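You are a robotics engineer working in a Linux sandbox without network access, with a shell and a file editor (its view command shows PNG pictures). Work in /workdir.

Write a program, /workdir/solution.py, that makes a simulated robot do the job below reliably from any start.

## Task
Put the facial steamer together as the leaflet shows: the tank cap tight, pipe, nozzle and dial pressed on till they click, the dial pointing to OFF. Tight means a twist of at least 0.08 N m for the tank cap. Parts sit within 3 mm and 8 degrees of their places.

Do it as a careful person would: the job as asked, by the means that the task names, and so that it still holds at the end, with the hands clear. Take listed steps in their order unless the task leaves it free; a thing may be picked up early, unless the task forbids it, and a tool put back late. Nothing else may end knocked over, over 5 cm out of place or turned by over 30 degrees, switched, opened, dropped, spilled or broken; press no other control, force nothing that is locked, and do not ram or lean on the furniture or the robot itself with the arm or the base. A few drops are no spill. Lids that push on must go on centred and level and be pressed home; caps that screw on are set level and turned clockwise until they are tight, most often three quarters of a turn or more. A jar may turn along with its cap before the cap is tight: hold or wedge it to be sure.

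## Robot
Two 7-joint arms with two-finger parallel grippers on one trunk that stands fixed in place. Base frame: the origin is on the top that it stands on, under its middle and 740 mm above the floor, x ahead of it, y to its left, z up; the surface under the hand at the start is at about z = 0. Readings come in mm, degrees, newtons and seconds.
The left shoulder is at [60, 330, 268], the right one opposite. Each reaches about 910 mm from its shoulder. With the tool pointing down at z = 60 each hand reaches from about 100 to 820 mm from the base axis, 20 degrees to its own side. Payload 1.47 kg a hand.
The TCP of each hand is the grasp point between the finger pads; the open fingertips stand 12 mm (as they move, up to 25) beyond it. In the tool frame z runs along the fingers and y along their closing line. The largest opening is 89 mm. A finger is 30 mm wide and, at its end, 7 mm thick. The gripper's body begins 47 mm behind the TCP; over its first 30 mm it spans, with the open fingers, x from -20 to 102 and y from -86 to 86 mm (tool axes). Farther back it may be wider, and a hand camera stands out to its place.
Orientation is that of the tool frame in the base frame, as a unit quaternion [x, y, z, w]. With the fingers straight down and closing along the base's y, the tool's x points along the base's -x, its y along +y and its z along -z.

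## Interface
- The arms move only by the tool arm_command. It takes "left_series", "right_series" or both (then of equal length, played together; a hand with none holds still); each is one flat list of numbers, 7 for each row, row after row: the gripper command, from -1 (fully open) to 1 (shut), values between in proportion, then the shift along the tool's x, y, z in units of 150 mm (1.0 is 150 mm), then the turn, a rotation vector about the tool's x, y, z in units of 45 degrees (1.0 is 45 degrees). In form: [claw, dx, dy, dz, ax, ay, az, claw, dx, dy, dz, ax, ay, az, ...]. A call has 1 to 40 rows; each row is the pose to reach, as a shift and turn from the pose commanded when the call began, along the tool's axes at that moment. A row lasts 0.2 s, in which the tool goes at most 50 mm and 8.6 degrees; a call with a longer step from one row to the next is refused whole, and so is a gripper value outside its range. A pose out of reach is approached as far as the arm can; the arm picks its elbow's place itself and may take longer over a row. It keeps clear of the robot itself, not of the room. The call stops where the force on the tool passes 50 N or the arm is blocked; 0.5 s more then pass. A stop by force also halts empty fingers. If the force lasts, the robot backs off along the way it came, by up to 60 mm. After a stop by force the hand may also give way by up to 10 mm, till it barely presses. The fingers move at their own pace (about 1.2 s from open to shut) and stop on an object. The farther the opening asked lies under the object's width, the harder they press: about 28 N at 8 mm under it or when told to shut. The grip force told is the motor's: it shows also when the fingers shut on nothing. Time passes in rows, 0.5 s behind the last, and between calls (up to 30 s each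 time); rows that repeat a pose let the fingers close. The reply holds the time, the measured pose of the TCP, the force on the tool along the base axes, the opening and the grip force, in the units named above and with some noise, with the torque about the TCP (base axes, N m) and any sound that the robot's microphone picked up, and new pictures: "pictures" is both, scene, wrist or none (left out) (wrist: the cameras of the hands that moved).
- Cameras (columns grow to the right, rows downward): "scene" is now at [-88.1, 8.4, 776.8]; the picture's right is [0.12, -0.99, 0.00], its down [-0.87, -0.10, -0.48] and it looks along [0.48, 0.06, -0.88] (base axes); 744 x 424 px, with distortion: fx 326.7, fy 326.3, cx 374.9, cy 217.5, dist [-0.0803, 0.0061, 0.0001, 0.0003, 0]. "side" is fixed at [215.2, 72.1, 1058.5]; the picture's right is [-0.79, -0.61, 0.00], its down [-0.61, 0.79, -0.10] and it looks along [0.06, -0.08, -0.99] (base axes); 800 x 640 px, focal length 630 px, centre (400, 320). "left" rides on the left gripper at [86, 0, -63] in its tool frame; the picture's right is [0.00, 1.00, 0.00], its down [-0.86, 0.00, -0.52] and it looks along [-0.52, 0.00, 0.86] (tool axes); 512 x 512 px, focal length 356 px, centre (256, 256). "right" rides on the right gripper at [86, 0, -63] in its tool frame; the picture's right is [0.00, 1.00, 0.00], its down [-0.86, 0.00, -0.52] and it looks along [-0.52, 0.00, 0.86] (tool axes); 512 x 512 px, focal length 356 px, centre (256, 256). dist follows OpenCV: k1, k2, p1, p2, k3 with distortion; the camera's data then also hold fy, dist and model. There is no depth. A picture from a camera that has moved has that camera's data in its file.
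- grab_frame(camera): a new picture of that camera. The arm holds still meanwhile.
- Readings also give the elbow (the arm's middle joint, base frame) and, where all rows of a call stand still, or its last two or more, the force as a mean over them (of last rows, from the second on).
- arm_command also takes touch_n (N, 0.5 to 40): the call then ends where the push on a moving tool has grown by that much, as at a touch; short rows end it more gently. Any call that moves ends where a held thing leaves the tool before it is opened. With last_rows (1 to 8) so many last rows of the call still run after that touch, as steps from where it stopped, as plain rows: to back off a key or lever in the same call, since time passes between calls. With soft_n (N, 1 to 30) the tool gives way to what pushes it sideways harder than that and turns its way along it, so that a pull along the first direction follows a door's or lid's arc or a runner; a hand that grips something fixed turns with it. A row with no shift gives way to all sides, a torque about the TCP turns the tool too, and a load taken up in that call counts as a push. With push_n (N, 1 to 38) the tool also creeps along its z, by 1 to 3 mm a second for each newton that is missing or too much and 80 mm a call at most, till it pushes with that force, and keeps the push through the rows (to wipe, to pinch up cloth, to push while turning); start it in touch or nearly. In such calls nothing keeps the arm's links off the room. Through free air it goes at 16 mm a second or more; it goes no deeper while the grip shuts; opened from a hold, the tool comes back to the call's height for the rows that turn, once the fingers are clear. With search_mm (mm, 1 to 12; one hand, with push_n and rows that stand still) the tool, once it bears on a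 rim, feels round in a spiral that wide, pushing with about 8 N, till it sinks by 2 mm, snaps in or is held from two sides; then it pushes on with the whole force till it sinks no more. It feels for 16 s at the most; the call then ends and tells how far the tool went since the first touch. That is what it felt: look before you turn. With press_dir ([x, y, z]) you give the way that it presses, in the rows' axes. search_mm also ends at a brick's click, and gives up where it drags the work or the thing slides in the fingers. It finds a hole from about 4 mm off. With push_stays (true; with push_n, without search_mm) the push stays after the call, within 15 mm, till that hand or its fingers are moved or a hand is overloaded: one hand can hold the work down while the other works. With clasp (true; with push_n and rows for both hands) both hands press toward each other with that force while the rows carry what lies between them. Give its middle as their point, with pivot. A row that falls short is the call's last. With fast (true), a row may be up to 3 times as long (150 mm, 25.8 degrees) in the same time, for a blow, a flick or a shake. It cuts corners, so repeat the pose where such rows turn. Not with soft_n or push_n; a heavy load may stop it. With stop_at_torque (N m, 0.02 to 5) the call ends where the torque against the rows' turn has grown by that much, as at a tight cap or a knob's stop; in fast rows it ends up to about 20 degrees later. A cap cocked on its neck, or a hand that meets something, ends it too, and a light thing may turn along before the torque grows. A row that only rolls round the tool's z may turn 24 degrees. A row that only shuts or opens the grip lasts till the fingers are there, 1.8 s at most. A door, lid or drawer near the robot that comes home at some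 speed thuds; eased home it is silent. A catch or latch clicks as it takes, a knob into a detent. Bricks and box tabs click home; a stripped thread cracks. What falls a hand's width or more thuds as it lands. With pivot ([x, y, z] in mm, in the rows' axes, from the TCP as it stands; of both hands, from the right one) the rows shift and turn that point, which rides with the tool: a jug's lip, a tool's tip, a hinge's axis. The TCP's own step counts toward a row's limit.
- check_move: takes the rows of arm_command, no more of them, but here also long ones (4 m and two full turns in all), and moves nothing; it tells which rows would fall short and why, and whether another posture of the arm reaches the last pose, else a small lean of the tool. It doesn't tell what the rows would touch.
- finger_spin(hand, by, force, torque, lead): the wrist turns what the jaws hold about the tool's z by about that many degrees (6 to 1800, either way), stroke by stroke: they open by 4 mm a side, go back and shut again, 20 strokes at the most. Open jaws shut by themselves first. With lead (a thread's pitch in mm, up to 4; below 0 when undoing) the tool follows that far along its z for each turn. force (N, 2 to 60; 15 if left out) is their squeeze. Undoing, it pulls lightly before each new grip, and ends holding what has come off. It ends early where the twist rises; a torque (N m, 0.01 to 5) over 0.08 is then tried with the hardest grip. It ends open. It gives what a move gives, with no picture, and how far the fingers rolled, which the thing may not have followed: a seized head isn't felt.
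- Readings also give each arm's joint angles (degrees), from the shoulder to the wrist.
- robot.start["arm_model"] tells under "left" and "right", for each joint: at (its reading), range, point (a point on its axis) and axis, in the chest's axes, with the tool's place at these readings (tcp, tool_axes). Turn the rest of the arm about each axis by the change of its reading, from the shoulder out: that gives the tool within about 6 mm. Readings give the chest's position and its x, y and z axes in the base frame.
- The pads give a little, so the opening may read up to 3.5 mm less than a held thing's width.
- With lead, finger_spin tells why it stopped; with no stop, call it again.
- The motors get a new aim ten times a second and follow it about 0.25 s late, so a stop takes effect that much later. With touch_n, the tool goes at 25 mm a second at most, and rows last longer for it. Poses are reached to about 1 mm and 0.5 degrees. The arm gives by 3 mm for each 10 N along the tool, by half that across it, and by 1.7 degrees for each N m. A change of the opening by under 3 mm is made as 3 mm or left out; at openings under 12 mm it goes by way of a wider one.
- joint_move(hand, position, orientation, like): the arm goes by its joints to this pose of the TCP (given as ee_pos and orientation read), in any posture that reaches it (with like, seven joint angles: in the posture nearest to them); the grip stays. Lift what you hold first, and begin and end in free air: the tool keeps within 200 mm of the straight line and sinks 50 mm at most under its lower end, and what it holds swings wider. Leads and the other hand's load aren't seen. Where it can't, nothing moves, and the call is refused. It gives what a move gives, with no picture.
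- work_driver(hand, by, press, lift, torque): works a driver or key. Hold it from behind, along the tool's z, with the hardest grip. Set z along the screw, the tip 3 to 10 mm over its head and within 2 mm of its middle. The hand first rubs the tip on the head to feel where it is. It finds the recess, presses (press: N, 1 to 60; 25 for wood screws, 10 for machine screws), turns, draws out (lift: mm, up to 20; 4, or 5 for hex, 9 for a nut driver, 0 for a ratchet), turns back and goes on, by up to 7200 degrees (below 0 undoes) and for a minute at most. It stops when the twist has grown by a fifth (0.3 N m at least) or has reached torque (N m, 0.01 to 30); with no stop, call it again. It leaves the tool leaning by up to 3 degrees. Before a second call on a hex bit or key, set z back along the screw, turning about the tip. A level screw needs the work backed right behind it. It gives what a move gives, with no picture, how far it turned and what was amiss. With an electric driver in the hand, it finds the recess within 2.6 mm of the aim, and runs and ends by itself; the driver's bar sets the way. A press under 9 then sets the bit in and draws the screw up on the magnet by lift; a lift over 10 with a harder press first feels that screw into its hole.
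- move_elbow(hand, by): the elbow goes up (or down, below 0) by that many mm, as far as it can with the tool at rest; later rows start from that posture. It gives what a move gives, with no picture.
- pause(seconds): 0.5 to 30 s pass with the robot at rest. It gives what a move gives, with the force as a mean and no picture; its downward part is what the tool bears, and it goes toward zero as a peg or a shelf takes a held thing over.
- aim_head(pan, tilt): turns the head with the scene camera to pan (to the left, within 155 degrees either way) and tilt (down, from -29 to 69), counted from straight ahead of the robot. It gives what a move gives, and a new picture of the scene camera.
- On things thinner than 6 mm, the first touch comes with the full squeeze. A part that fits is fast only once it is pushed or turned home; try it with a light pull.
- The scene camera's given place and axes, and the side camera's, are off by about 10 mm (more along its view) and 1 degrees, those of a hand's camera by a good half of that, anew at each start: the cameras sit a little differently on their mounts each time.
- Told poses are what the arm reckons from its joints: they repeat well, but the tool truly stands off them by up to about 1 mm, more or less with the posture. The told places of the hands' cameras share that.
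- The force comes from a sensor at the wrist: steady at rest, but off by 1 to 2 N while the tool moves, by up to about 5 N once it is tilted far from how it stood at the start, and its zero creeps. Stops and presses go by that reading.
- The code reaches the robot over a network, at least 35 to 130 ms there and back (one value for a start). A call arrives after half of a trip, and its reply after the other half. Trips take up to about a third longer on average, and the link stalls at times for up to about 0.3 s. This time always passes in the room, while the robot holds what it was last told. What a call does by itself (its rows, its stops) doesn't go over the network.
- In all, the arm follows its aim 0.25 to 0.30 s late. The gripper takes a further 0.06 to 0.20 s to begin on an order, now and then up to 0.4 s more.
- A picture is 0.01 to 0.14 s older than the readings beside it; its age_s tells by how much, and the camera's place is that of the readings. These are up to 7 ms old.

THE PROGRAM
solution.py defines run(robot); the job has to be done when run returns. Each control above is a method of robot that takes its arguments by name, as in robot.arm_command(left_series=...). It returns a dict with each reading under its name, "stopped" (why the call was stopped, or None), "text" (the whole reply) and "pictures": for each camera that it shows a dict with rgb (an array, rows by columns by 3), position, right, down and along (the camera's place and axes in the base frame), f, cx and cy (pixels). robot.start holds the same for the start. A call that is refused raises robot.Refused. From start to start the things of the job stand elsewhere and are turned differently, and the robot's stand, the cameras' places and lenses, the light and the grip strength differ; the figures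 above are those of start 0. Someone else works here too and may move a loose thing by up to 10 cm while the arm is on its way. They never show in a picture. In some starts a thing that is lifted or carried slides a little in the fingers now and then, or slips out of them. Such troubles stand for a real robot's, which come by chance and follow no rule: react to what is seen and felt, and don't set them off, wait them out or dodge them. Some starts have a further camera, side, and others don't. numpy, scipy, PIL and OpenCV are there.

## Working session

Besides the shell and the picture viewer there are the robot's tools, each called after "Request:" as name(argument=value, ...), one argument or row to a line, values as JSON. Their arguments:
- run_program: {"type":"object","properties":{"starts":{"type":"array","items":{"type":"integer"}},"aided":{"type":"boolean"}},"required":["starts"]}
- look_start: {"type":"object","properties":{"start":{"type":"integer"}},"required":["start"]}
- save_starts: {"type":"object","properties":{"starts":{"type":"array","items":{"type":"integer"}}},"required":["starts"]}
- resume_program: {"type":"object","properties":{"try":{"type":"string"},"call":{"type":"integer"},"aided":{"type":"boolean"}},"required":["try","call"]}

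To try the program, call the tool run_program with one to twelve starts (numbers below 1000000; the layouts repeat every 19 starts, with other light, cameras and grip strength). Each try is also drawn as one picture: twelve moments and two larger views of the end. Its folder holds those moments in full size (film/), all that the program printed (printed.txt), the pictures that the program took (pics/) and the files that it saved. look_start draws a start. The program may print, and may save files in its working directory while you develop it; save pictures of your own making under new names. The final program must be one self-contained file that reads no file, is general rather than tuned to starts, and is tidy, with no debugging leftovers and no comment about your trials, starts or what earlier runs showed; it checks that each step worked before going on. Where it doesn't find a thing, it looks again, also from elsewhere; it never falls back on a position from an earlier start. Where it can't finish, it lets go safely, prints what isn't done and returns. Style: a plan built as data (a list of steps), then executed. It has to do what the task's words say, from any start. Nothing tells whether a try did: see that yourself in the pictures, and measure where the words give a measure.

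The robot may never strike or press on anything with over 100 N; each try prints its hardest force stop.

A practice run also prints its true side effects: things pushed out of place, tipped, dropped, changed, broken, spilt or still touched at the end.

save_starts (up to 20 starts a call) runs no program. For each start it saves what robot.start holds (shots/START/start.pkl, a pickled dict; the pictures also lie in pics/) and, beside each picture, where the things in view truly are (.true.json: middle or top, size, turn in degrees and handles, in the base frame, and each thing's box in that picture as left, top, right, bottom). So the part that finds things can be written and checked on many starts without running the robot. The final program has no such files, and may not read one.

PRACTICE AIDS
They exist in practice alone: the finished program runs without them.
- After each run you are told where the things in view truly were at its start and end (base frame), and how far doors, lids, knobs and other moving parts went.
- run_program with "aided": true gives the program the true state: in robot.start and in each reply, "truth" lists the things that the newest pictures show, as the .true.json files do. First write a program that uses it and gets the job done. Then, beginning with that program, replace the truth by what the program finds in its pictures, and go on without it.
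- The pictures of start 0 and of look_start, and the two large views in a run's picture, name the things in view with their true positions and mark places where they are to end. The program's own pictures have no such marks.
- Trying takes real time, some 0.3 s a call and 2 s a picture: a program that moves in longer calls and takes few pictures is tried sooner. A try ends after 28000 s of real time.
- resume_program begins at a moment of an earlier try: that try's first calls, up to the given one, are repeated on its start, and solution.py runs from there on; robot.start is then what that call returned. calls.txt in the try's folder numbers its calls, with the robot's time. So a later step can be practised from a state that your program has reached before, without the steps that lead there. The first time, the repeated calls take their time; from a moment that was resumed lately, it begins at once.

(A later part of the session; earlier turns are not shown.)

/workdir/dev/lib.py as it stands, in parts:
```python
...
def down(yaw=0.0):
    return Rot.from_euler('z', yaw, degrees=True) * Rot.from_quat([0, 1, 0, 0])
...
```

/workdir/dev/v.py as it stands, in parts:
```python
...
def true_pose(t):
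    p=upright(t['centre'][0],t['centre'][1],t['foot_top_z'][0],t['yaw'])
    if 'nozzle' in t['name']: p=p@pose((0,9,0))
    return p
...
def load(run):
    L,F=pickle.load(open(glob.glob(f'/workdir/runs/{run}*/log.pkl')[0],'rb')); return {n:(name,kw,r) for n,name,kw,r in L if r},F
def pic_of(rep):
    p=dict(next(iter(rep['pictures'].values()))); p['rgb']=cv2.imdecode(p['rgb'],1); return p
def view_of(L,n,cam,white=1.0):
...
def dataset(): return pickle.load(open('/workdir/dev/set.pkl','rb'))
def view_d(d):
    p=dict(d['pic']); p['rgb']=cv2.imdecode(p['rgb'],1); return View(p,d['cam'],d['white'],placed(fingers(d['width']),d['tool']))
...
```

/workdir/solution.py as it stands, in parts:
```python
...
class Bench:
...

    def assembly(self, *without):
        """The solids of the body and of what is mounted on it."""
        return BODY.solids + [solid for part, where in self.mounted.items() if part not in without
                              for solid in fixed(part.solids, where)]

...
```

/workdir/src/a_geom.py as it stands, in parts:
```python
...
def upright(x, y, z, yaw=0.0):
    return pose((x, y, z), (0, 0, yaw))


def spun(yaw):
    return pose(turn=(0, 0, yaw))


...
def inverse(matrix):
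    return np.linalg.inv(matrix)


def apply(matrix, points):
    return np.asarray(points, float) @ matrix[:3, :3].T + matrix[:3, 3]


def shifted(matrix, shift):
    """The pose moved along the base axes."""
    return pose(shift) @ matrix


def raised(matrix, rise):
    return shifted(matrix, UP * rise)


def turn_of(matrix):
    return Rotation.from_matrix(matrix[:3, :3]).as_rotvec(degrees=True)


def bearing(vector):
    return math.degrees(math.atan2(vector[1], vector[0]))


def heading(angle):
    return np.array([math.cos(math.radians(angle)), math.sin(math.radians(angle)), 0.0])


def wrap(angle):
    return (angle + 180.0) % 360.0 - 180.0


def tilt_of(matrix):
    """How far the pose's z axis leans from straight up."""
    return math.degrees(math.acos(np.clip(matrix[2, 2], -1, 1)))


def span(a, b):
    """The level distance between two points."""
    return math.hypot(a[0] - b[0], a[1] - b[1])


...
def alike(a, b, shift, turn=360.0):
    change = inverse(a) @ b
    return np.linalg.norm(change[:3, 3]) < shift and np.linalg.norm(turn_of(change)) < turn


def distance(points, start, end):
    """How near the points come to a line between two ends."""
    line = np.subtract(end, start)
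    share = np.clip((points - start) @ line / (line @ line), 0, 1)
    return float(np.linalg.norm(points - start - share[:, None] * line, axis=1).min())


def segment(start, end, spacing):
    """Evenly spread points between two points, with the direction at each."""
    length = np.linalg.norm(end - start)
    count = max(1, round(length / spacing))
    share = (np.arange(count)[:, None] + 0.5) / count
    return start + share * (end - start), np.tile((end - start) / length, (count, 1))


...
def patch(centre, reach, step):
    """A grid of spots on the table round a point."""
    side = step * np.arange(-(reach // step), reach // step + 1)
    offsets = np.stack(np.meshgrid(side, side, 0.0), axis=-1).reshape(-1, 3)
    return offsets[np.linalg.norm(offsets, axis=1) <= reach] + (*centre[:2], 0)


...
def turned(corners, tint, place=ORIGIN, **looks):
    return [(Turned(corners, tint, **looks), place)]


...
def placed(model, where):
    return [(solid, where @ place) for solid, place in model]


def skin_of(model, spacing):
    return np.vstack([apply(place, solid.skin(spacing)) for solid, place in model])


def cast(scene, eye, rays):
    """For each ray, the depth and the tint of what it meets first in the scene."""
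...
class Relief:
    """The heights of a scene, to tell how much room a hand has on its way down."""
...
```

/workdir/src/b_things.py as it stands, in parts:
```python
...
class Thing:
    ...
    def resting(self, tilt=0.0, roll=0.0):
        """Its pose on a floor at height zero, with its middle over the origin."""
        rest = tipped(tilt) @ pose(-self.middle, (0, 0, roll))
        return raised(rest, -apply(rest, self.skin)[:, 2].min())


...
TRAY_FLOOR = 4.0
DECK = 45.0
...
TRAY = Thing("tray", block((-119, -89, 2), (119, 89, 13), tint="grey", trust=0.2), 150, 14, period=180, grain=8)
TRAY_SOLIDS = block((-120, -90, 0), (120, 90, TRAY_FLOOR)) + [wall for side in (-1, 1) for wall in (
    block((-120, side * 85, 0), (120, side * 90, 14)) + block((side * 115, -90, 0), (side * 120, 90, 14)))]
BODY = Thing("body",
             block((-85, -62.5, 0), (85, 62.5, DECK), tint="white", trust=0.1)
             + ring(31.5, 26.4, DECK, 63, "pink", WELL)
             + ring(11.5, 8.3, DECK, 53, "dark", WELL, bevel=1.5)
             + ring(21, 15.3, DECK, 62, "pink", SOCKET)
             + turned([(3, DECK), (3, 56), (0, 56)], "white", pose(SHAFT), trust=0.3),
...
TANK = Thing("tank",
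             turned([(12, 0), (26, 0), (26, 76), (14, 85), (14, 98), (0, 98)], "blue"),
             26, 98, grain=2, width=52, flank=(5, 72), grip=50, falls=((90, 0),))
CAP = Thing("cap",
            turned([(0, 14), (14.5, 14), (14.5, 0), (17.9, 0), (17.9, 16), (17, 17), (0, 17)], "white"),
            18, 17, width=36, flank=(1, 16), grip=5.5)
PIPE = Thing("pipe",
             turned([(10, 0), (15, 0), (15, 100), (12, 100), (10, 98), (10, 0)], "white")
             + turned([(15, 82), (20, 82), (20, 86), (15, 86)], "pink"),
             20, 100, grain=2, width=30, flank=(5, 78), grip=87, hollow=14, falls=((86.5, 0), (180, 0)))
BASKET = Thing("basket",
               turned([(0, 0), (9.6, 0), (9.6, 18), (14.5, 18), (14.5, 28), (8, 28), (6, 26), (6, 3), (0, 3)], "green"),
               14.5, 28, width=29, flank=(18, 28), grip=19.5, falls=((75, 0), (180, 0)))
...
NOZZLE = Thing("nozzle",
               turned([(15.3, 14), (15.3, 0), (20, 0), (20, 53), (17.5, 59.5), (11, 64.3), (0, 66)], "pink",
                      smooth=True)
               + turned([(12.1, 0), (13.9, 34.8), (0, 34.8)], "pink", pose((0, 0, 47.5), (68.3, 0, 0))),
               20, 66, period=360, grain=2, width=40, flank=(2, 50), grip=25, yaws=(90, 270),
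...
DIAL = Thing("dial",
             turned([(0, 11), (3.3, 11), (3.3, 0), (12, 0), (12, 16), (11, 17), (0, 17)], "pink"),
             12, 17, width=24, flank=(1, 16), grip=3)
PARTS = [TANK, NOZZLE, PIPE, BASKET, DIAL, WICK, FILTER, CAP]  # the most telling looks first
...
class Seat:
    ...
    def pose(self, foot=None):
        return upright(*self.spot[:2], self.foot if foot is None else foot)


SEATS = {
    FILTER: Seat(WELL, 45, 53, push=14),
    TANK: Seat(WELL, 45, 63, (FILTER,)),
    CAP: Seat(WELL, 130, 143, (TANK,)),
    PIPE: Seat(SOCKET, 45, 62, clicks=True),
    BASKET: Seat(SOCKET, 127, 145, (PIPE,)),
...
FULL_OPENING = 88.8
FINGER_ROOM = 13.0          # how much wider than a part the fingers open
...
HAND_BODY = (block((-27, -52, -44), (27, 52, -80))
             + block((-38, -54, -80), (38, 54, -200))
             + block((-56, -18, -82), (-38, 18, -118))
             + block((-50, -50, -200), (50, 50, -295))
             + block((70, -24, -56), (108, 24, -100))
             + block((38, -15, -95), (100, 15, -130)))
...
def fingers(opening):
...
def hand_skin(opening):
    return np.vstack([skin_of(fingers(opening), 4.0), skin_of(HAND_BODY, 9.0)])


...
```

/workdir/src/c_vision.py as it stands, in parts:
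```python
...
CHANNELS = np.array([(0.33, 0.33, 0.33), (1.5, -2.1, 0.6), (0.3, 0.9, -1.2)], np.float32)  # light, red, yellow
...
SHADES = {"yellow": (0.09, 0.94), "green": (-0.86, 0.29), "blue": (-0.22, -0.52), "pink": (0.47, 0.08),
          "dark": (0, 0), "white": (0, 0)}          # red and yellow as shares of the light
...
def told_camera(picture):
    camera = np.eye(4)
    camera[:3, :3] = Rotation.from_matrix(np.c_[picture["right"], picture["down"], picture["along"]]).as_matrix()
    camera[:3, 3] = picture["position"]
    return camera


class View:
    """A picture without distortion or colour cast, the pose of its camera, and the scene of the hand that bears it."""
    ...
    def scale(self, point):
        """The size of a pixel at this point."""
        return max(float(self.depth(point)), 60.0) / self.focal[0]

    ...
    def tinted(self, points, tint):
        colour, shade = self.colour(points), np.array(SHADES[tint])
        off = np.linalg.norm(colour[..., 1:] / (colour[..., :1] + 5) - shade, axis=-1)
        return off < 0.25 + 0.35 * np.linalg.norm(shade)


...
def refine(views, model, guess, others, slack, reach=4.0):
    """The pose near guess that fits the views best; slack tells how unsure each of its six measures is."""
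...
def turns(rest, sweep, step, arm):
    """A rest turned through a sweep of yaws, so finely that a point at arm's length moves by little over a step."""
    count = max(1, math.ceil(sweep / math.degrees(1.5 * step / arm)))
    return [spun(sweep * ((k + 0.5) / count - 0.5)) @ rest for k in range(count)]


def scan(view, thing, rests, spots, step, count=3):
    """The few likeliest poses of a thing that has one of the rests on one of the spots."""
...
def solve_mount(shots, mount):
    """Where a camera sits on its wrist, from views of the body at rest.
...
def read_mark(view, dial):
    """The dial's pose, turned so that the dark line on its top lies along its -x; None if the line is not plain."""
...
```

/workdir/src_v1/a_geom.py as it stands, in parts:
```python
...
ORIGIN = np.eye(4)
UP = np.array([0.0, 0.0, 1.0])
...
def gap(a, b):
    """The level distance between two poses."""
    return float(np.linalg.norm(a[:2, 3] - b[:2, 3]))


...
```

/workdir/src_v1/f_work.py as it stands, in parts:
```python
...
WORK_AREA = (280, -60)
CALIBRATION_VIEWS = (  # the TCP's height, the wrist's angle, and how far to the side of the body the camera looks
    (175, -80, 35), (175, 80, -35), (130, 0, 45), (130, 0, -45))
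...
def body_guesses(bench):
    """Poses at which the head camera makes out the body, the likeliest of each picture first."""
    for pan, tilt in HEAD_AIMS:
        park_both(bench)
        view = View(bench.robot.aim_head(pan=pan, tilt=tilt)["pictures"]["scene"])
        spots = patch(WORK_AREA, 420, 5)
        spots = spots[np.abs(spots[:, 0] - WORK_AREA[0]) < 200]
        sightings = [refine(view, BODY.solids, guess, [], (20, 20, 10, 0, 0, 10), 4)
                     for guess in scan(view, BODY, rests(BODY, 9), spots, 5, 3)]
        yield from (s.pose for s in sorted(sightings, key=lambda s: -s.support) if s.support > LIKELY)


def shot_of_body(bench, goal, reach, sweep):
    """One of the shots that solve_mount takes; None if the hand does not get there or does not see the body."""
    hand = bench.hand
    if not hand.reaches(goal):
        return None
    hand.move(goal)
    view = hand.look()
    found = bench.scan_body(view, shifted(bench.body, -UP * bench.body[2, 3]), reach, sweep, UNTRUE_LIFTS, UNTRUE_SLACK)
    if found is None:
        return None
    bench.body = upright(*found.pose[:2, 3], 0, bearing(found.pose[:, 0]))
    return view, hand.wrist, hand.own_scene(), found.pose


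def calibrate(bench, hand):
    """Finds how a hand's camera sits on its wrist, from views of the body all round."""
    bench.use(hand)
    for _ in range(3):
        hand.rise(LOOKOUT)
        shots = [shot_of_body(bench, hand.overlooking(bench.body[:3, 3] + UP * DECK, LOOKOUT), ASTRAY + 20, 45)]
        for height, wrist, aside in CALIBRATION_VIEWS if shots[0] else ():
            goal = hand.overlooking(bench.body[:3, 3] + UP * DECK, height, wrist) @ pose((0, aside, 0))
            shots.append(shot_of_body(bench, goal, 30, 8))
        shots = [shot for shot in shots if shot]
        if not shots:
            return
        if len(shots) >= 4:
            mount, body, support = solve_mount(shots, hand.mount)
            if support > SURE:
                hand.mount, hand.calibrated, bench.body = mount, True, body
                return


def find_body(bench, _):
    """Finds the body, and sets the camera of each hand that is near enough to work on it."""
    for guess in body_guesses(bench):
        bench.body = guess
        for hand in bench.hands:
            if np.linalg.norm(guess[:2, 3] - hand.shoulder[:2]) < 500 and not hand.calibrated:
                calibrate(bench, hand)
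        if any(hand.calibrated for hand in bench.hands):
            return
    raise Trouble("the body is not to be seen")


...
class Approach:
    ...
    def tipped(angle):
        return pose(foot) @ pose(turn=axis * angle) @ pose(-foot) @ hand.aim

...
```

View /workdir/dev/c.png

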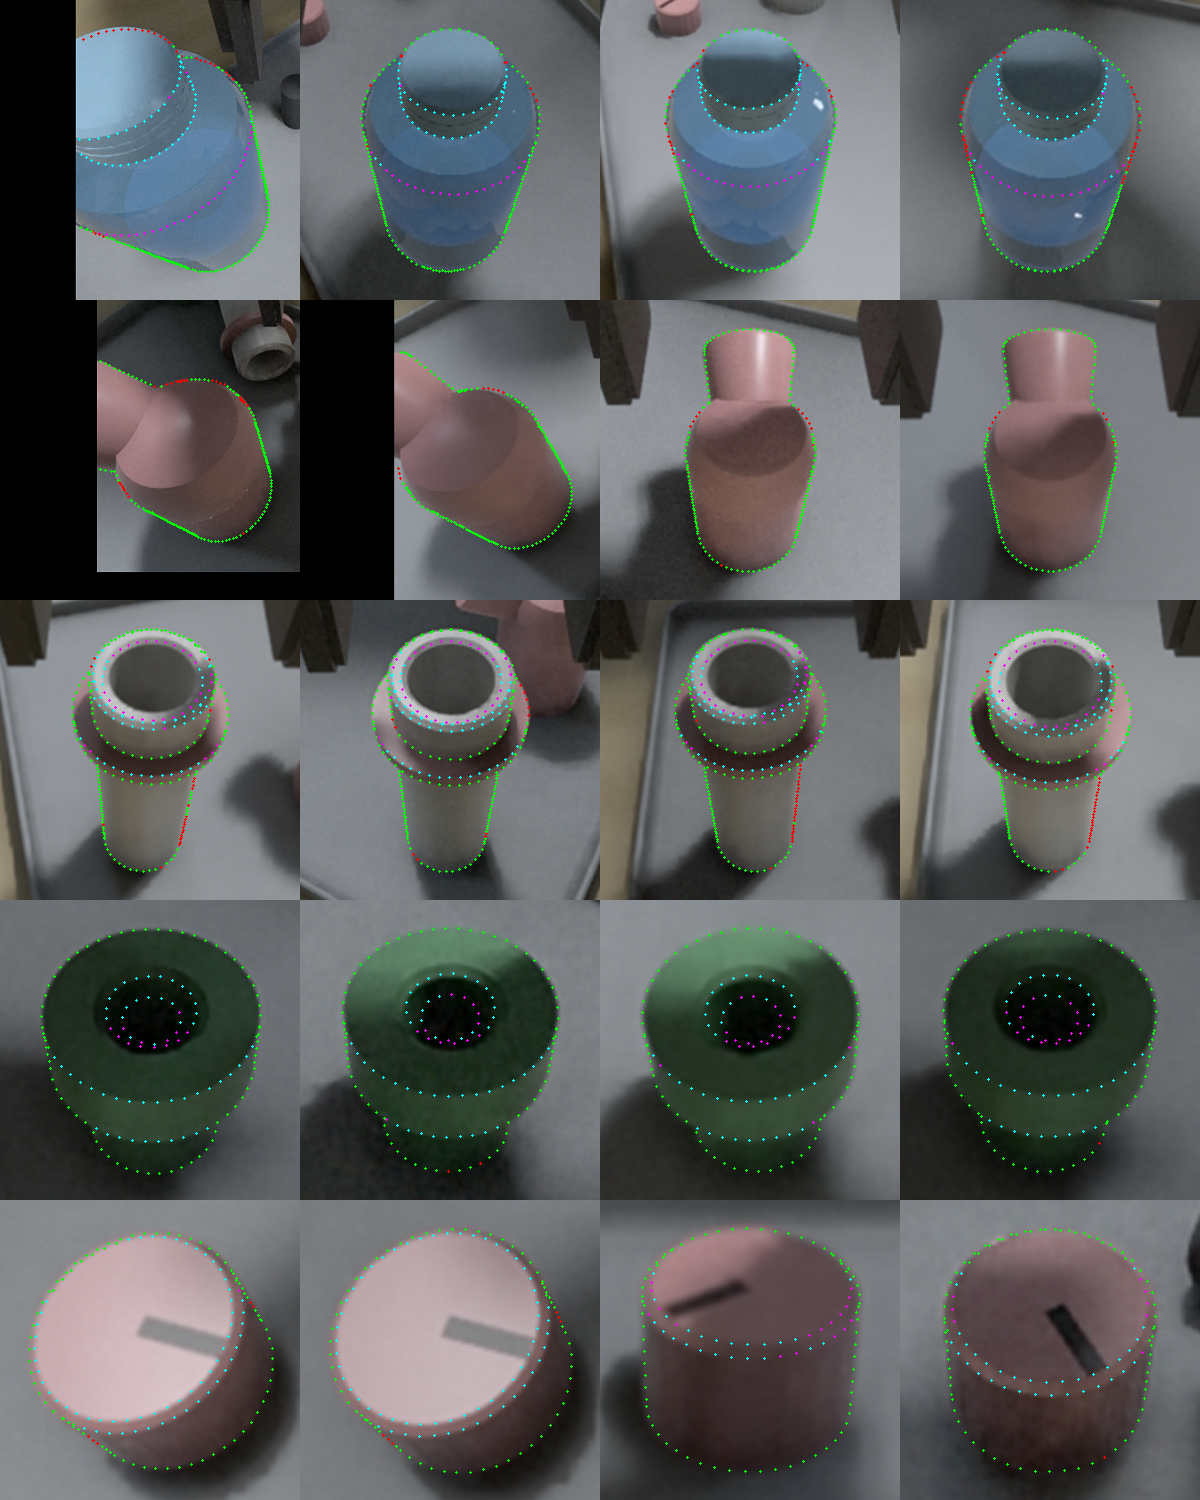

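```bash
cd /workdir && python - <<'EOF'
s=open('src/b_things.py').read()
s=s.replace("(26, 76), (14, 85), (14, 98), (0, 98)]","(26, 76), (14, 85), (14, 96.8), (13, 98), (0, 98)]")
s=s.replace("(14.5, 0), (17.9, 0), (17.9, 16), (17, 17)","(14.5, 0), (18, 0), (18, 16), (17, 17)")
s=s.replace("(15, 0), (15, 100), (12, 100), (10, 98), (10, 0)]","(15, 0), (15, 99), (14, 100), (11.5, 100), (10, 98.5), (10, 0)]")
s=s.replace('''turned([(0, 0), (9.6, 0), (9.6, 18), (14.5, 18), (14.5, 28), (8, 28), (6, 26), (6, 3), (0, 3)], "green"),''','''turned([(0, 0), (8.8, 0), (9.8, 1), (9.8, 18.2), (14.5, 18.2), (14.5, 28), (7.6, 28), (6, 26.4), (6, 3),
                       (0, 3)], "green"),''')
s=s.replace('''turned([(15.3, 14), (15.3, 0), (20, 0), (20, 53), (17.5, 59.5), (11, 64.3), (0, 66)], "pink",
                      smooth=True)
               + turned([(12.1, 0), (13.9, 34.8), (0, 34.8)], "pink", pose((0, 0, 47.5), (68.3, 0, 0))),''','''turned([(15.3, 0), (20, 0), (20, 50.3), (18.5, 56.5), (14.1, 62), (7.5, 65.5), (0, 66.5)], "pink",
                      smooth=True)
               + turned([(10.9, 0), (14.6, 34.8), (0, 34.8)], "pink", pose((0, 0, 47.5), (68, 0, 0))),''')
open('src/b_things.py','w').write(s)
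EOF
cat > src/d_hand.py <<'EOF'


# ----------------------------------------------------------------------------
# A hand
# ----------------------------------------------------------------------------

class Trouble(Exception):
    """Something went otherwise than planned."""


POINTING_DOWN = tipped(180)
CAMERA = np.array([86.0, 0.0, -63.0])   # roughly, in the tool frame; enough to aim it
SHOULDER_HEIGHT, WRIST_LENGTH, WRIST_OFFSET = 268.0, 247.0, 76.0
WRIST_LIMIT = 165.0
ROW_SHIFT, ROW_TURN = 40.0, 8.0
GIVE_DOWN, GIVE_ASIDE, BEND = 0.5, 0.3, 0.22  # mm for each newton: along a push, across it, and outward under it


def yaw_of(tool):
    return bearing(tool[:, 1]) - 90.0


@dataclass(eq=False)
class Load:
    """A part in the fingers."""
    part: Thing
    pose: np.ndarray    # in the tool frame
    width: float


class Hand:
    def __init__(self, robot, side):
        self.robot, self.side = robot, side
        self.outward = 1 if side == "left" else -1
        self.base = np.array([60.0, 330.0 * self.outward, 0.0])
        self.mount = None       # the camera's pose on the wrist
        self.white = 1.0        # the camera's colour cast
        self.calibrated = False
        self.load = None
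        self.clicked = False    # whether a click was heard since it last took something
        self.read(robot.start)
        self.aim, self.opening = self.tool, self.width  # as last commanded

    def read(self, reply):
        side = self.side
        turn = Rotation.from_quat(reply[f"{side}_orientation"]).as_rotvec(degrees=True)
        self.tool = pose(reply[f"{side}_ee_pos"], turn)
        self.elbow = np.array(reply[f"{side}_elbow"], float)
        self.force = np.array(reply.get(f"{side}_mean force", reply[f"{side}_force"]), float)
        self.torque = np.array(reply[f"{side}_ft_torque"], float)
        self.width = reply[f"{side}_width"]
        self.last_joint = reply[f"{side}_joint angles"][-1] * self.outward
        self.stopped = reply.get("stopped")
        self.clicked |= any(line.startswith("heard") and ("snap" in line or "click" in line)
                            for line in reply.get("text", "").splitlines())

    # The shape of the arm

    def polar(self, tool):
        """A pose as bearing and distance from the arm's base, height, wrist angle and lean."""
        offset = tool[:3, 3] - self.base
        lean = turn_of(inverse(spun(yaw_of(tool)) @ POINTING_DOWN) @ tool)
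        return np.array([bearing(offset), math.hypot(*offset[:2]), offset[2], self.wrist_angle(tool), *lean])

    def from_polar(self, angle, radius, height, wrist=0.0, *lean):
        spot = self.base + heading(angle) * radius + UP * height
        return upright(*spot, angle + 180 + wrist) @ POINTING_DOWN @ pose(turn=lean or (0, 0, 0))

    def wrist_angle(self, tool):
        """Zero with the camera on the side away from the arm's base, in the middle of the wrist's range."""
        return wrap(yaw_of(tool) - bearing(tool[:3, 3] - self.base) - 180)

    def stretch(self, tool):
        """How far the wrist is from the shoulder at this pose."""
        x, y, z = apply(inverse(tool), self.base + UP * SHOULDER_HEIGHT)
        return math.hypot(math.hypot(x, y) - WRIST_OFFSET, z + WRIST_LENGTH)

    def limbs(self):
        """The arm as lines, each with the radius that it fills round it."""
        shoulder = self.base + UP * SHOULDER_HEIGHT
        camera, wrist = apply(self.tool, [CAMERA, (0, 0, -WRIST_LENGTH)])
        return [(self.base, shoulder, 70), (shoulder, self.elbow, 80), (self.elbow, wrist, 80),
                (wrist, self.tool[:3, 3], 70), (wrist, camera, 50)]

    def route(self, start, goal, shift=ROW_SHIFT, turn=ROW_TURN):
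        """Poses on an arc round the arm's base, along which the wrist stays within its range."""
        first = self.polar(start)
        if start is self.aim:
            first[3] = self.last_joint + wrap(first[3] - self.last_joint)
        change = self.polar(goal) - first
        if abs(wrap(change[3])) < 10:
            change[3] = wrap(change[3])
        length = math.hypot(math.radians(change[0]) * (first[1] + max(change[1], 0)), *change[1:3])
        angle = abs(change[0] + change[3]) + np.linalg.norm(change[4:])
        count = math.ceil(max(length / shift, angle / turn, 1))
        return [self.from_polar(*(first + change * (k + 1) / count)) for k in range(count)]

    def overlooking(self, point, height, wrist):
        """The pose at this height from which the camera sees a point, clear of the fingers and what they hold."""
        yaw = bearing(point - self.base) + 180 + wrist
        back = (height - CAMERA[2] - point[2]) * (0.2 if self.load else 0.55) - CAMERA[0]
        return upright(*(point - heading(yaw) * back)[:2], height, yaw) @ POINTING_DOWN

    def hang(self):
        """How far the hand or its load may reach below the TCP."""
        if self.load is None:
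            return 35.0
        return max(35.0, np.linalg.norm(apply(self.load.pose, self.load.part.skin), axis=1).max())

    def carried(self):
        """The pose of its load."""
        return self.tool @ self.load.pose

    # Moves

    def series(self, poses):
        claw = float(np.clip(1 - 2 * self.opening / FULL_OPENING, -1, 1))
        steps = [inverse(self.aim) @ where for where in poses]
        return {f"{self.side}_series": [float(value) for step in steps
                                        for value in (claw, *step[:3, 3] / 150, *turn_of(step) / 45)]}

    def path(self, *stops):
        """A few poses along the routes from stop to stop."""
        return [where for start, goal in zip((self.aim, *stops), stops) for where in self.route(start, goal, 150, 45)]

    def reaches(self, path):
        try:
            return "fall short" not in self.robot.check_move(**self.series(path))["text"]
        except self.robot.Refused:
            return False

    def play(self, poses, **options):
        """Runs rows through these poses, and keeps track of the commanded pose, which the robot does not tell."""
        reply = self.robot.arm_command(**self.series(poses), **options)
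        self.read(reply)
        goal = poses[-1]
        if "push_n" in options:
            self.aim = raised(goal, self.tool[2, 3] - GIVE_DOWN * self.force[2] - goal[2, 3])
        elif goal is not self.aim:
            on_goal = alike(goal, self.tool, 1.5, 1.5) and not self.stopped
            self.aim = shifted(goal, 0.3 * (self.tool - goal)[:3, 3]) if on_goal else self.tool
        if self.load and abs(self.width - self.load.width) > 4:
            name, self.load = self.load.part.name, None
            raise Trouble(f"the {name} left the fingers")
        return reply

    def rest(self, seconds):
        """Waits in free air, and takes the pose that the hand then has for the commanded one."""
        self.read(self.robot.pause(seconds=seconds))
        self.aim = self.tool

    def move(self, goal, within=3.0):
        for _ in range(3):
            poses = self.route(self.aim, goal) + [goal]
            for first in range(0, len(poses), 20):
                self.play(poses[first:first + 20])
                if self.stopped:
                    raise Trouble(f"the {self.side} hand was stopped on its way")
            if alike(goal, self.tool, within, 1.5):
                return
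        if not alike(goal, self.tool, max(within, 3), 2):
            raise Trouble(f"the {self.side} hand fell short")

    def rise(self, height):
        if self.tool[2, 3] < height - 3:
            self.move(raised(self.tool, height - self.tool[2, 3]), within=12)

    def feel(self, drop, force=4.0, shift=1.5):
        """Goes straight down by at most drop, or up if that is below 0; tells whether a touch ended it."""
        count = int(np.clip(math.ceil(abs(drop) / shift), 1, 40))
        self.play([raised(self.aim, -drop * (k + 1) / count) for k in range(count)], touch_n=force)
        return bool(self.stopped)

    def lower(self, goal, within=3.0):
        """Lines up over a goal, and comes down on it so gently that a thing in the way is felt."""
        drop = max(self.aim[2, 3] - goal[2, 3], 0)
        if not alike(raised(goal, drop), self.tool, 0.7, 0.7):
            self.move(raised(goal, drop))
        if self.feel(self.aim[2, 3] - goal[2, 3], force=7, shift=5) and self.tool[2, 3] > goal[2, 3] + 2:
            raise Trouble(f"the {self.side} hand met something on its way down")
        if not alike(goal, self.tool, within, 1.5):
            self.move(goal, within)

    def set_opening(self, opening):
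        self.opening = opening
        self.play([self.aim] * 3)

    def let_go(self):
        self.load = None
        self.set_opening(min(self.width + FINGER_ROOM, FULL_OPENING))

    def push(self, force, line=None):
        """Presses straight down. The arm bends outward under the load; given a pose, it is kept over that."""
        aside = np.zeros(3)
        if line is not None and self.force[2] > 3:
            outward = heading(bearing(self.tool[:3, 3] - self.base))
            aside = (line - self.tool)[:3, 3] + GIVE_ASIDE * self.force - BEND * (force - self.force[2]) * outward
        poses = [shifted(self.aim, aside * LEVEL * min((k + 1) / 3, 1)) for k in range(7)]
        self.play(poses, push_n=force, press_dir=[float(value) for value in -UP @ self.aim[:3, :3]])

    def look(self):
        picture = self.play([self.aim], pictures="wrist")["pictures"][self.side]
        self.wrist = told_camera(picture)
        self.wrist[:3, 3] = self.tool[:3, 3]
        if self.mount is None:
            self.mount = inverse(self.wrist) @ told_camera(picture)
        own = placed(fingers(self.width), self.tool)
        if self.load:
            own += placed(self.load.part.model, self.carried())
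        return View(picture, self.wrist @ self.mount, self.white, own)
EOF
cat > src/e_bench.py <<'EOF'


# ----------------------------------------------------------------------------
# The bench: what is known of the things on it, and how the hands get about
# ----------------------------------------------------------------------------

LOOKOUT = 295.0         # the greatest height of the TCP
HEAD_POLE = ((10, 0, 0), (10, 0, 800), 60)
BACK_SLOPE = 35.0       # what stands behind the work, such as the leaflet, may lean away no more than this
BACK_WALL = 650.0
HAND_HULL = skin_of(HAND_BODY + fingers(40), 35.0)


class Bench:
    def __init__(self, robot):
        self.robot = robot
        self.hands = [Hand(robot, side) for side in ("left", "right")]
        self.hand = self.hands[0]   # the one at work; the other is parked
        self.body = None
        self.back = None            # the x up to which the table is taken to be free
        self.trays = []
        self.loose = {}             # part: its pose in the base frame
        self.mounted = {}           # part: its pose in the body's frame

    # What stands where

    def assembly(self, parts):
        """The model of these mounted parts, in the body's frame."""
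        return [item for part in parts for item in placed(part.model, self.mounted[part])]

    def scene(self, *without):
        scene = placed(BODY.model + self.assembly(part for part in self.mounted if part not in without), self.body)
        scene += [item for tray in self.trays for item in placed(TRAY_SOLIDS, tray)]
        return scene + [item for part, where in self.loose.items() if part not in without
                        for item in placed(part.model, where)]

    def top(self, parts):
        return max((self.mounted[part][2, 3] + part.height for part in parts), default=0.0)

    def grounded(self, spots):
        """The spots, each at the height of what is under it."""
        for tray in self.trays:
            spots[(np.abs(apply(inverse(tray), spots)[:, :2]) < (118, 88)).all(axis=1), 2] = TRAY_FLOOR
        spots[(np.abs(apply(inverse(self.body), spots)[:, :2]) < (85, 62)).all(axis=1), 2] = DECK
        return spots

    def missing(self):
        held = self.hand.load and self.hand.load.part
        return [part for part in PARTS if part not in (*self.loose, *self.mounted, held)]

    # Getting about

    def leeway(self, tool):
        """How far the hand at work would be from the rest of the robot and from what stands behind the work."""
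        points = apply(tool, HAND_HULL)
        other = self.hands[self.hand is self.hands[0]]
        limbs = [HEAD_POLE, (self.hand.base, self.hand.base + UP * SHOULDER_HEIGHT, 55)]
        limbs += [(start, end, radius + 30) for start, end, radius in other.limbs()]
        back = max([self.back] + [apply(where, part.skin)[:, 0].max() + 40 for part, where in self.loose.items()])
        cos, sin, _ = heading(BACK_SLOPE)
        return min(((back - points[:, 0]) * cos + points[:, 2] * sin).min(), BACK_WALL - points[:, 0].max(),
                   *(distance(points, start, end) - radius for start, end, radius in limbs))

    def above(self, tool):
        """The pose over this one at which the hand and its load clear all parts."""
        clear = max(TRAY_FLOOR + PIPE.height, self.top(self.mounted) + 8) + 20 + self.hand.hang()
        return raised(tool, max(min(clear, LOOKOUT) - tool[2, 3], 0))

    def can_reach(self, goal):
        """Whether the hand at work gets to a pose by way of the heights."""
        hand = self.hand
        path = hand.path(self.above(hand.tool), self.above(goal), goal)
        least = min(self.leeway(hand.tool) - 5, 0)
        return all(self.leeway(tool) > least for tool in path) and hand.reaches(path)

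    def fly(self, goal):
        """Up, across, and no farther down than is clear of all parts."""
        self.hand.rise(self.above(self.hand.tool)[2, 3])
        self.hand.move(self.above(goal))

    def park(self, hand):
        """Takes a hand high up and well to its side of the body, ahead of its own base."""
        aside = 0 if self.body is None else 400 + (self.body[1, 3] - hand.base[1]) * hand.outward
        angle = math.degrees(math.asin(np.clip(aside / 320, 0.05, 0.85)))
        spot = hand.from_polar(angle * hand.outward, 320, LOOKOUT)
        if not alike(spot, hand.tool, 30, 10):
            hand.move(raised(hand.tool, LOOKOUT - hand.tool[2, 3]), within=12)
            hand.opening = 40.0
            hand.move(spot)

    def hands_for(self, *points):
        """Sets each hand to work in turn that sees truly and is near enough to all points, the nearest first."""
        able = [self.hand] if self.hand.load else [hand for hand in self.hands if hand.calibrated]
        ways = {hand: np.array([span(point, hand.base) for point in points]) for hand in able}
        for hand in sorted(able, key=lambda hand: (ways[hand] ** 4).sum()):
            if ways[hand].max() < 620:
                yield self.use(hand)

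    def use(self, hand):
        if hand is not self.hand:
            self.park(self.hand)
            self.hand = hand
            hand.rest(0.5)
        return hand

    def overlook(self, point, height, wrist=0.0):
        """A view of a point, from as near this height and wrist angle as can be; None if no hand gets there."""
        for hand in self.hands_for(point):
            approach, scene = Approach(self, hand_skin(FULL_OPENING) + UP * (hand.hang() - 10), wrist), self.scene()
            options = []
            for z, angle in product(np.arange(height, LOOKOUT + 1, 30), range(-160, 161, 20)):
                tool = hand.overlooking(point, z, angle)
                eye = apply(tool, CAMERA)
                hidden = cast(scene, eye, np.array([point - eye]))[0][0] < 0.85
                options.append(((z - height) / 25 + 8 * hidden + ((angle - wrist) / 50) ** 2, tool))
            goal = approach.cheapest(options)
            if goal is not None:
                hand.opening = hand.opening if hand.load else 70.0
                self.fly(goal)
                if hand.tool[2, 3] > goal[2, 3] + 5:
                    hand.lower(goal)
                return hand.look()
        return None


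class Approach:
    """Rates poses of the hand at work among the things round it."""

    def __init__(self, bench, skin, wrist=0.0, without=()):
        self.bench, self.hand, self.skin, self.wrist = bench, bench.hand, skin, wrist
        self.relief = Relief(bench.scene(*without))
        self.reached = {}

    def cost(self, tool):
        wrist, stretch = self.hand.wrist_angle(tool), self.hand.stretch(tool)
        if abs(wrist) > WRIST_LIMIT or not 100 < stretch < 640:
            return math.inf
        room = self.relief.room(apply(tool, self.skin))
        leeway = room and self.bench.leeway(tool)
        if leeway <= 0:
            return math.inf
        blind = self.relief.room(apply(tool, segment(CAMERA, np.array([40.0, 0, -15]), 4)[0])) < 10
        return (60 / room + 4 * blind + 0.2 * (180 - tilt_of(tool)) + ((wrist - self.wrist) / 80) ** 2
                + (max(50 - leeway, 0) / 25) ** 2 + (max(135 - stretch, 0) / 15) ** 2)

    def in_reach(self, tool):
        key = tuple(np.round(tool, 2).ravel())
        if key not in self.reached:
            self.reached[key] = self.bench.can_reach(tool)
        return self.reached[key]

    def cheapest(self, options, tries=30):
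        """Of poses, each with a cost of its own, the one in reach that costs least in all; None if there is none."""
        rated = [(own + self.cost(tool), tool) for own, tool in options]
        return next((tool for tool in ranked(rated, tries) if self.in_reach(tool)), None)


def ranked(options, count):
    """The cheapest of options that come each behind its cost."""
    return [option for cost, option in sorted(options, key=lambda item: item[0])[:count] if cost < math.inf]
EOF
cat > src/f_find.py <<'EOF'


# ----------------------------------------------------------------------------
# Finding the body, and setting the cameras true by it
# ----------------------------------------------------------------------------

ASTRAY = 130.0                          # how far from its last place a thing is looked for first
CLEAR, SURE, LIKELY = 0.75, 0.6, 0.48   # the support that needs no second look, that finds, and that confirms a thing
HEAD_AIMS = ((0, 63), (0, 63), (-30, 63), (30, 63), (0, 45))
WORK_AREA = (280, -60)
CALIBRATION_VIEWS = (  # the TCP's height, the wrist's angle, and how far to the side of the body the camera looks
    (175, -80, 35), (175, 80, -35), (130, 0, 45), (130, 0, -45))


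def best(sightings, support, shown=0.55):
    """The sighting with the most evidence, of those with enough support that show enough of the thing."""
    return max((s for s in sightings if s.support >= support and s.shown >= shown),
               key=lambda s: s.evidence, default=None)


def on_table(where):
    return upright(*where[:2, 3], 0, bearing(where[:, 0]))


def scan_body(bench, view, reach, sweep, lifts=(0,), slack=(8, 8, 1, 0, 0, 5)):
    """The body within reach and sweep of its last pose; where the camera is not yet true it may seem lifted."""
    thing = Thing("assembly", BODY.model + bench.assembly(bench.mounted), 60, BODY.height)
    rests = [rest for lift in lifts for rest in turns(upright(0, 0, lift, bearing(bench.body[:, 0])), sweep, 3, 72)]
    guesses = scan(view, thing, rests, patch(bench.body[:3, 3], reach, BODY.grain), BODY.grain)
    return best([refine([view], thing.model, guess, [], slack, 6) for guess in guesses], SURE, 0.4)


def see_body(bench, view):
    """Brings the body's pose up to date; tells whether the hand can go on as planned."""
    last = on_table(bench.body)
    found = refine([view], BODY.model + bench.assembly(bench.mounted), last, [], (2, 2, 0.2, 0, 0, 2), 6)
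    if found.shown < 0.15:
        return True
    found = best([found], LIKELY, 0) or scan_body(bench, view, 20, 20)
    if found is None:
        refind_body(bench)
        return False
    bench.body = found.pose
    return alike(last, found.pose, 4, 4)


def refind_body(bench):
    for height, wrist in ((230, 0), (LOOKOUT, 0), (LOOKOUT, 80), (LOOKOUT, -80)):
        view = bench.overlook(bench.body[:3, 3] + UP * DECK, height, wrist)
        found = view and scan_body(bench, view, ASTRAY + 20, 120)
        if found:
            bench.body = found.pose
            return
    raise Trouble("the body is not to be seen")


def shot_of_body(bench, height, wrist, aside, reach, sweep):
    """One of the shots that solve_mount takes; None if the hand does not get there or does not see the body."""
    hand = bench.hand
    goals = [hand.overlooking(bench.body[:3, 3] + UP * DECK, height + rise, wrist) @ pose((0, aside, 0))
             for rise in (0, 40) if height + rise <= LOOKOUT]
    goal = next((goal for goal in goals if bench.leeway(goal) > 0 and hand.reaches(hand.path(goal))), None)
    if goal is None:
        return None
    hand.opening = FULL_OPENING
    hand.move(goal)
    view = hand.look()
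    found = scan_body(bench, view, reach, sweep, (-12, 0, 12), (10, 10, 10, 1, 1, 5))
    if found is None:
        return None
    bench.body = on_table(found.pose)
    hand.white = hand.white * colour_cast(view, found.pose)
    return view, hand.wrist, found.pose


def colour_cast(view, body):
    """The colour that the body's white deck has in a view."""
    colour = np.linalg.solve(CHANNELS, view.colour(apply(body, patch((0, 0), 60, 5) + UP * DECK)))
    return colour / colour.mean()


def calibrate(bench, hand):
    """Finds how a hand's camera sits on its wrist, from views of the body all round."""
    bench.use(hand)
    for wrist in (0, 0, 60, -60):
        hand.rise(LOOKOUT)
        shots = [shot_of_body(bench, LOOKOUT, wrist, 0, ASTRAY + 20, 90)]
        if shots[0]:
            shots += [shot_of_body(bench, *view, 30, 16) for view in CALIBRATION_VIEWS]
        shots = [shot for shot in shots if shot]
        if len(shots) >= 4:
            mount, body, support = solve_mount(shots, hand.mount)
            if support > SURE:
                hand.mount, hand.calibrated, bench.body = mount, True, body
                return


def body_guesses(bench):
    """Poses at which the head camera makes out the body, the likeliest of each picture first."""
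    spots = patch(WORK_AREA, 420, 5)
    spots = spots[np.abs(spots[:, 0] - WORK_AREA[0]) < 200]
    for pan, tilt in HEAD_AIMS:
        picture = bench.robot.aim_head(pan=pan, tilt=tilt)["pictures"]["scene"]
        view = View(picture, told_camera(picture))
        sightings = [refine([view], BODY.model, guess, [], (20, 20, 10, 0, 0, 10))
                     for guess in scan(view, BODY, turns(ORIGIN, 360, 9, 110), spots, 5)]
        yield from ranked([(-s.support, on_table(s.pose)) for s in sightings if s.support > LIKELY], 2)
        park_both(bench)


def park_both(bench, _=None):
    for hand in bench.hands:
        bench.park(hand)


def find_body(bench, _):
    """Finds the body, and sets the camera of each hand that is near enough to work on it."""
    for guess in body_guesses(bench):
        bench.body, bench.back = guess, guess[0, 3] + 135
        park_both(bench)
        near = [hand for hand in bench.hands if span(guess[:, 3], hand.base) < 510]
        for hand in near:
            calibrate(bench, hand)
        if any(hand.calibrated for hand in near):
            return
    raise Trouble("the body is not to be seen")


# ----------------------------------------------------------------------------
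# Finding the loose things
# ----------------------------------------------------------------------------

CROSS = np.array([(0, 0, 0), (3, 0, 0), (-3, 0, 0), (0, 3, 0), (0, -3, 0)])


def scan_tray(bench, view, centre):
    guesses = scan(view, TRAY, turns(ORIGIN, TRAY.period, TRAY.grain, 110), patch(centre, 200, TRAY.grain), TRAY.grain)
    found = best([refine([view], TRAY.model, guess, placed(BODY.model, bench.body), (20, 20, 0, 0, 0, 10), 6)
                  for guess in guesses if gap(guess, bench.body) > 120], LIKELY)
    if found:
        bench.trays = [tray for tray in bench.trays if gap(tray, found.pose) > 150] + [found.pose]
    return found


def fit_part(bench, views, part, guess):
    """The part's pose near a guess; it has no support where the colour is wrong or another part stands."""
    fallen = 20 < tilt_of(guess) < 160
    slack = (5, 5, 3, 6, 6, 15) if fallen else (5, 5, 2 * (len(views) > 1), 0, 0, 20 if part.period else 0)
    found = refine(views, part.model, guess, bench.scene(), slack)
    middle = apply(found.pose, part.middle)
    taken = any(span(middle, apply(where, other.middle)) < 0.7 * (part.radius + other.radius)
                for other, where in bench.loose.items() if other is not part)
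    if taken or not any(view.tinted(middle + CROSS, part.tint) for view in views):
        found.support = 0.0
    return found


def scan_part(bench, view, part, centre, reach, falls=()):
    """Sightings of a part within reach of a point, upright or fallen in one of these ways."""
    guesses = []
    for tilt, roll in ((0, 0), *falls):
        rest, step = part.resting(tilt, roll), part.grain * (1.4 if tilt % 180 else 1)
        spots = bench.grounded(patch(centre, reach, step))
        spots = spots[view.tinted(spots[:, None] + apply(rest, part.middle) + CROSS, part.tint)]
        rests = turns(rest, 360, step, part.height / 2) if tilt % 180 else turns(rest, part.period, step, 24)
        guesses += scan(view, part, rests, spots, step)
    return [fit_part(bench, [view], part, guess) for guess in guesses]


def study(bench, part, guess):
    """A doubtful or fallen part's pose from views on three sides; None if they do not bear it out."""
    middle = apply(guess, part.middle)
    views = [view for wrist in (-80, 0, 80) if (view := bench.overlook(middle, 150, wrist))]
    flipped = guess @ pose(2 * part.middle, (180, 0, 0))
    return views and best([fit_part(bench, views, part, where) for where in (guess, flipped)], LIKELY + 0.05)


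def note(bench, view, part, where):
    """Records a loose part's pose. The dial keeps the yaw that it had until its mark is read anew."""
    if part is DIAL and tilt_of(where) < 20:
        where = upright(*where[:3, 3], bearing(bench.loose.get(DIAL, where)[:, 0]))
        marked = read_mark(view, where) if view.scale(where[:3, 3]) < 0.6 else None
        where = where if marked is None else marked
    bench.loose[part] = where


def track(bench, view, part):
    """Brings a loose part's pose up to date; tells whether it is found, or is out of the view's sight."""
    last = bench.loose[part]
    there = fit_part(bench, [view], part, last)
    if there.shown < 0.5 or (tilt_of(last) > 20 and there.support > LIKELY):
        return True
    found = (best([there], SURE, 0) or best([there] + scan_part(bench, view, part, last[:3, 3], 12), LIKELY, 0.5)
             or best(scan_part(bench, view, part, last[:3, 3], ASTRAY), SURE))
    if found:
        note(bench, view, part, found.pose)
    return found is not None


def track_round(bench, view, part):
    """Tracks a part and its neighbours; tells whether all stand where they stood. Forgets the part if it is gone."""
    known = {other: where for other, where in bench.loose.items() if gap(where, bench.loose[part]) < 200}
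    if part not in [other for other in PARTS if other in known and track(bench, view, other)]:
        del bench.loose[part]
        return False
    stayed = all(alike(where, bench.loose[other], 5, 12 if other is part else 360) for other, where in known.items())
    if not stayed and part in bench.loose:
        scan_tray(bench, view, bench.loose[part][:3, 3])
    return stayed


def find_parts(bench, _):
    """Looks for a tray on either side of the body and for the parts in them, and then for any part still missing."""
    places = [bench.body[:3, 3] * LEVEL + (0, side * 290, 0) for side in (-bench.hand.outward, bench.hand.outward)]
    for wrist, place in product((0, 80, -80), reversed(places)):
        view = bench.overlook(place, LOOKOUT, wrist) if bench.missing() else None
        tray = view and scan_tray(bench, view, place)
        view = tray and bench.overlook(tray.pose[:3, 3], 220, wrist)
        for part in bench.missing() if view else ():
            neutral = not any(SHADES[part.tint])
            found = best(scan_part(bench, view, part, tray.pose[:3, 3], 140), CLEAR if neutral else SURE)
            if found:
                note(bench, view, part, found.pose)
    for part in bench.missing():
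        hunt(bench, part)


def hunt(bench, part):
    """Looks all over the table for a part that may have fallen, first under the hand."""
    here = bench.hand.tool[:3, 3] * LEVEL
    grid = [np.array([x, bench.body[1, 3] + y, 0]) for x in (170, 400) for y in range(-460, 700, 230)]
    seat = SEATS[part]
    for wrist, point in product((0, 90, -90), [here] + sorted(grid, key=lambda point: span(point, here))):
        view = bench.overlook(point, LOOKOUT, wrist)
        if view is None:
            continue
        sightings = scan_part(bench, view, part, point, 220, part.falls)
        sightings += [fit_part(bench, [view], part, bench.body @ seat.pose(foot))
                      for foot in np.arange(seat.foot, seat.mouth + 1, 4.0)]
        for guess in ranked([(-s.support, s.pose) for s in sightings if s.support > LIKELY and s.shown > 0.4], 2):
            found = study(bench, part, guess)
            if found:
                note(bench, view, part, found.pose)
                return
    raise Trouble(f"the {part.name} is not to be seen")
EOF
mv src/f_work.py dev/old_f_work.py; mv src/g_plan.py dev/old_g_plan.py
cat > dev/t8.py <<'EOF'
UPTO='f'; exec(open('/workdir/dev/v.py').read())
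D=dataset()
# mark accuracy
for d in D:
    t=d['truth'].get('dial knob')
    for name,who,res,sup,shown in d['fits']:
        if name=='dial' and sup>.55 and shown>.5 and not t['tilt'] and gap(res,true_pose(t))<3:
            v=view_d(d); f=refine([v],DIAL.model,res,[],(3,3,0,0,0,0)); m=read_mark(v,f.pose); c=f.pose[:3,3]+UP*17
            print('%s %d %s sc %.2f el %.0f sup %.2f'%(d['run'],d['n'],who[-2],v.scale(c),math.degrees(math.asin((v.eye-c)[2]/np.linalg.norm(v.eye-c))),f.support),None if m is None else '%.1f'%wrap(bearing(m[:,0])-t['yaw'])); break
EOF
python dev/t8.py | sort -k5,5n | awk '{printf "%s %s %s el%s sup%s err %s | ", substr($1,3),$3,$5,$7,$9,$10; if(NR%3==0) print ""}'
```

```text
1_start0 bring 0.34 el67 sup0.79 err 0.2 | 1_start0 track 0.38 el62 sup0.88 err -0.4 | 1_start0 track 0.40 el45 sup0.87 err -0.0 | 
1_start0 track 0.43 el72 sup0.91 err -0.3 | 1_start0 track 0.56 el72 sup0.85 err -0.3 | 1_start0 track 0.58 el52 sup0.97 err -0.1 | 
1_start0 track 0.61 el54 sup0.94 err -0.3 | 1_start0 track 0.73 el66 sup0.93 err -1.7 | 1_start0 scan_part 0.82 el63 sup0.90 err 0.1 | 
1_start0 track 0.95 el82 sup0.98 err -0.6 | Traceback (most recent call last):
  File "/workdir/dev/t8.py", line 9, in <module>
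    print('%s %d %s sc %.2f el %.0f sup %.2f'%(d['run'],d['n'],who[-2],v.scale(c),math.degrees(math.asin((v.eye-c)[2]/np.linalg.norm(v.eye-c))),f.support),None if m is None else '%.1f'%wrap(bearing(m[:,0])-t['yaw'])); break
                                                               ~~~^^^^
IndexError: list index out of range
```

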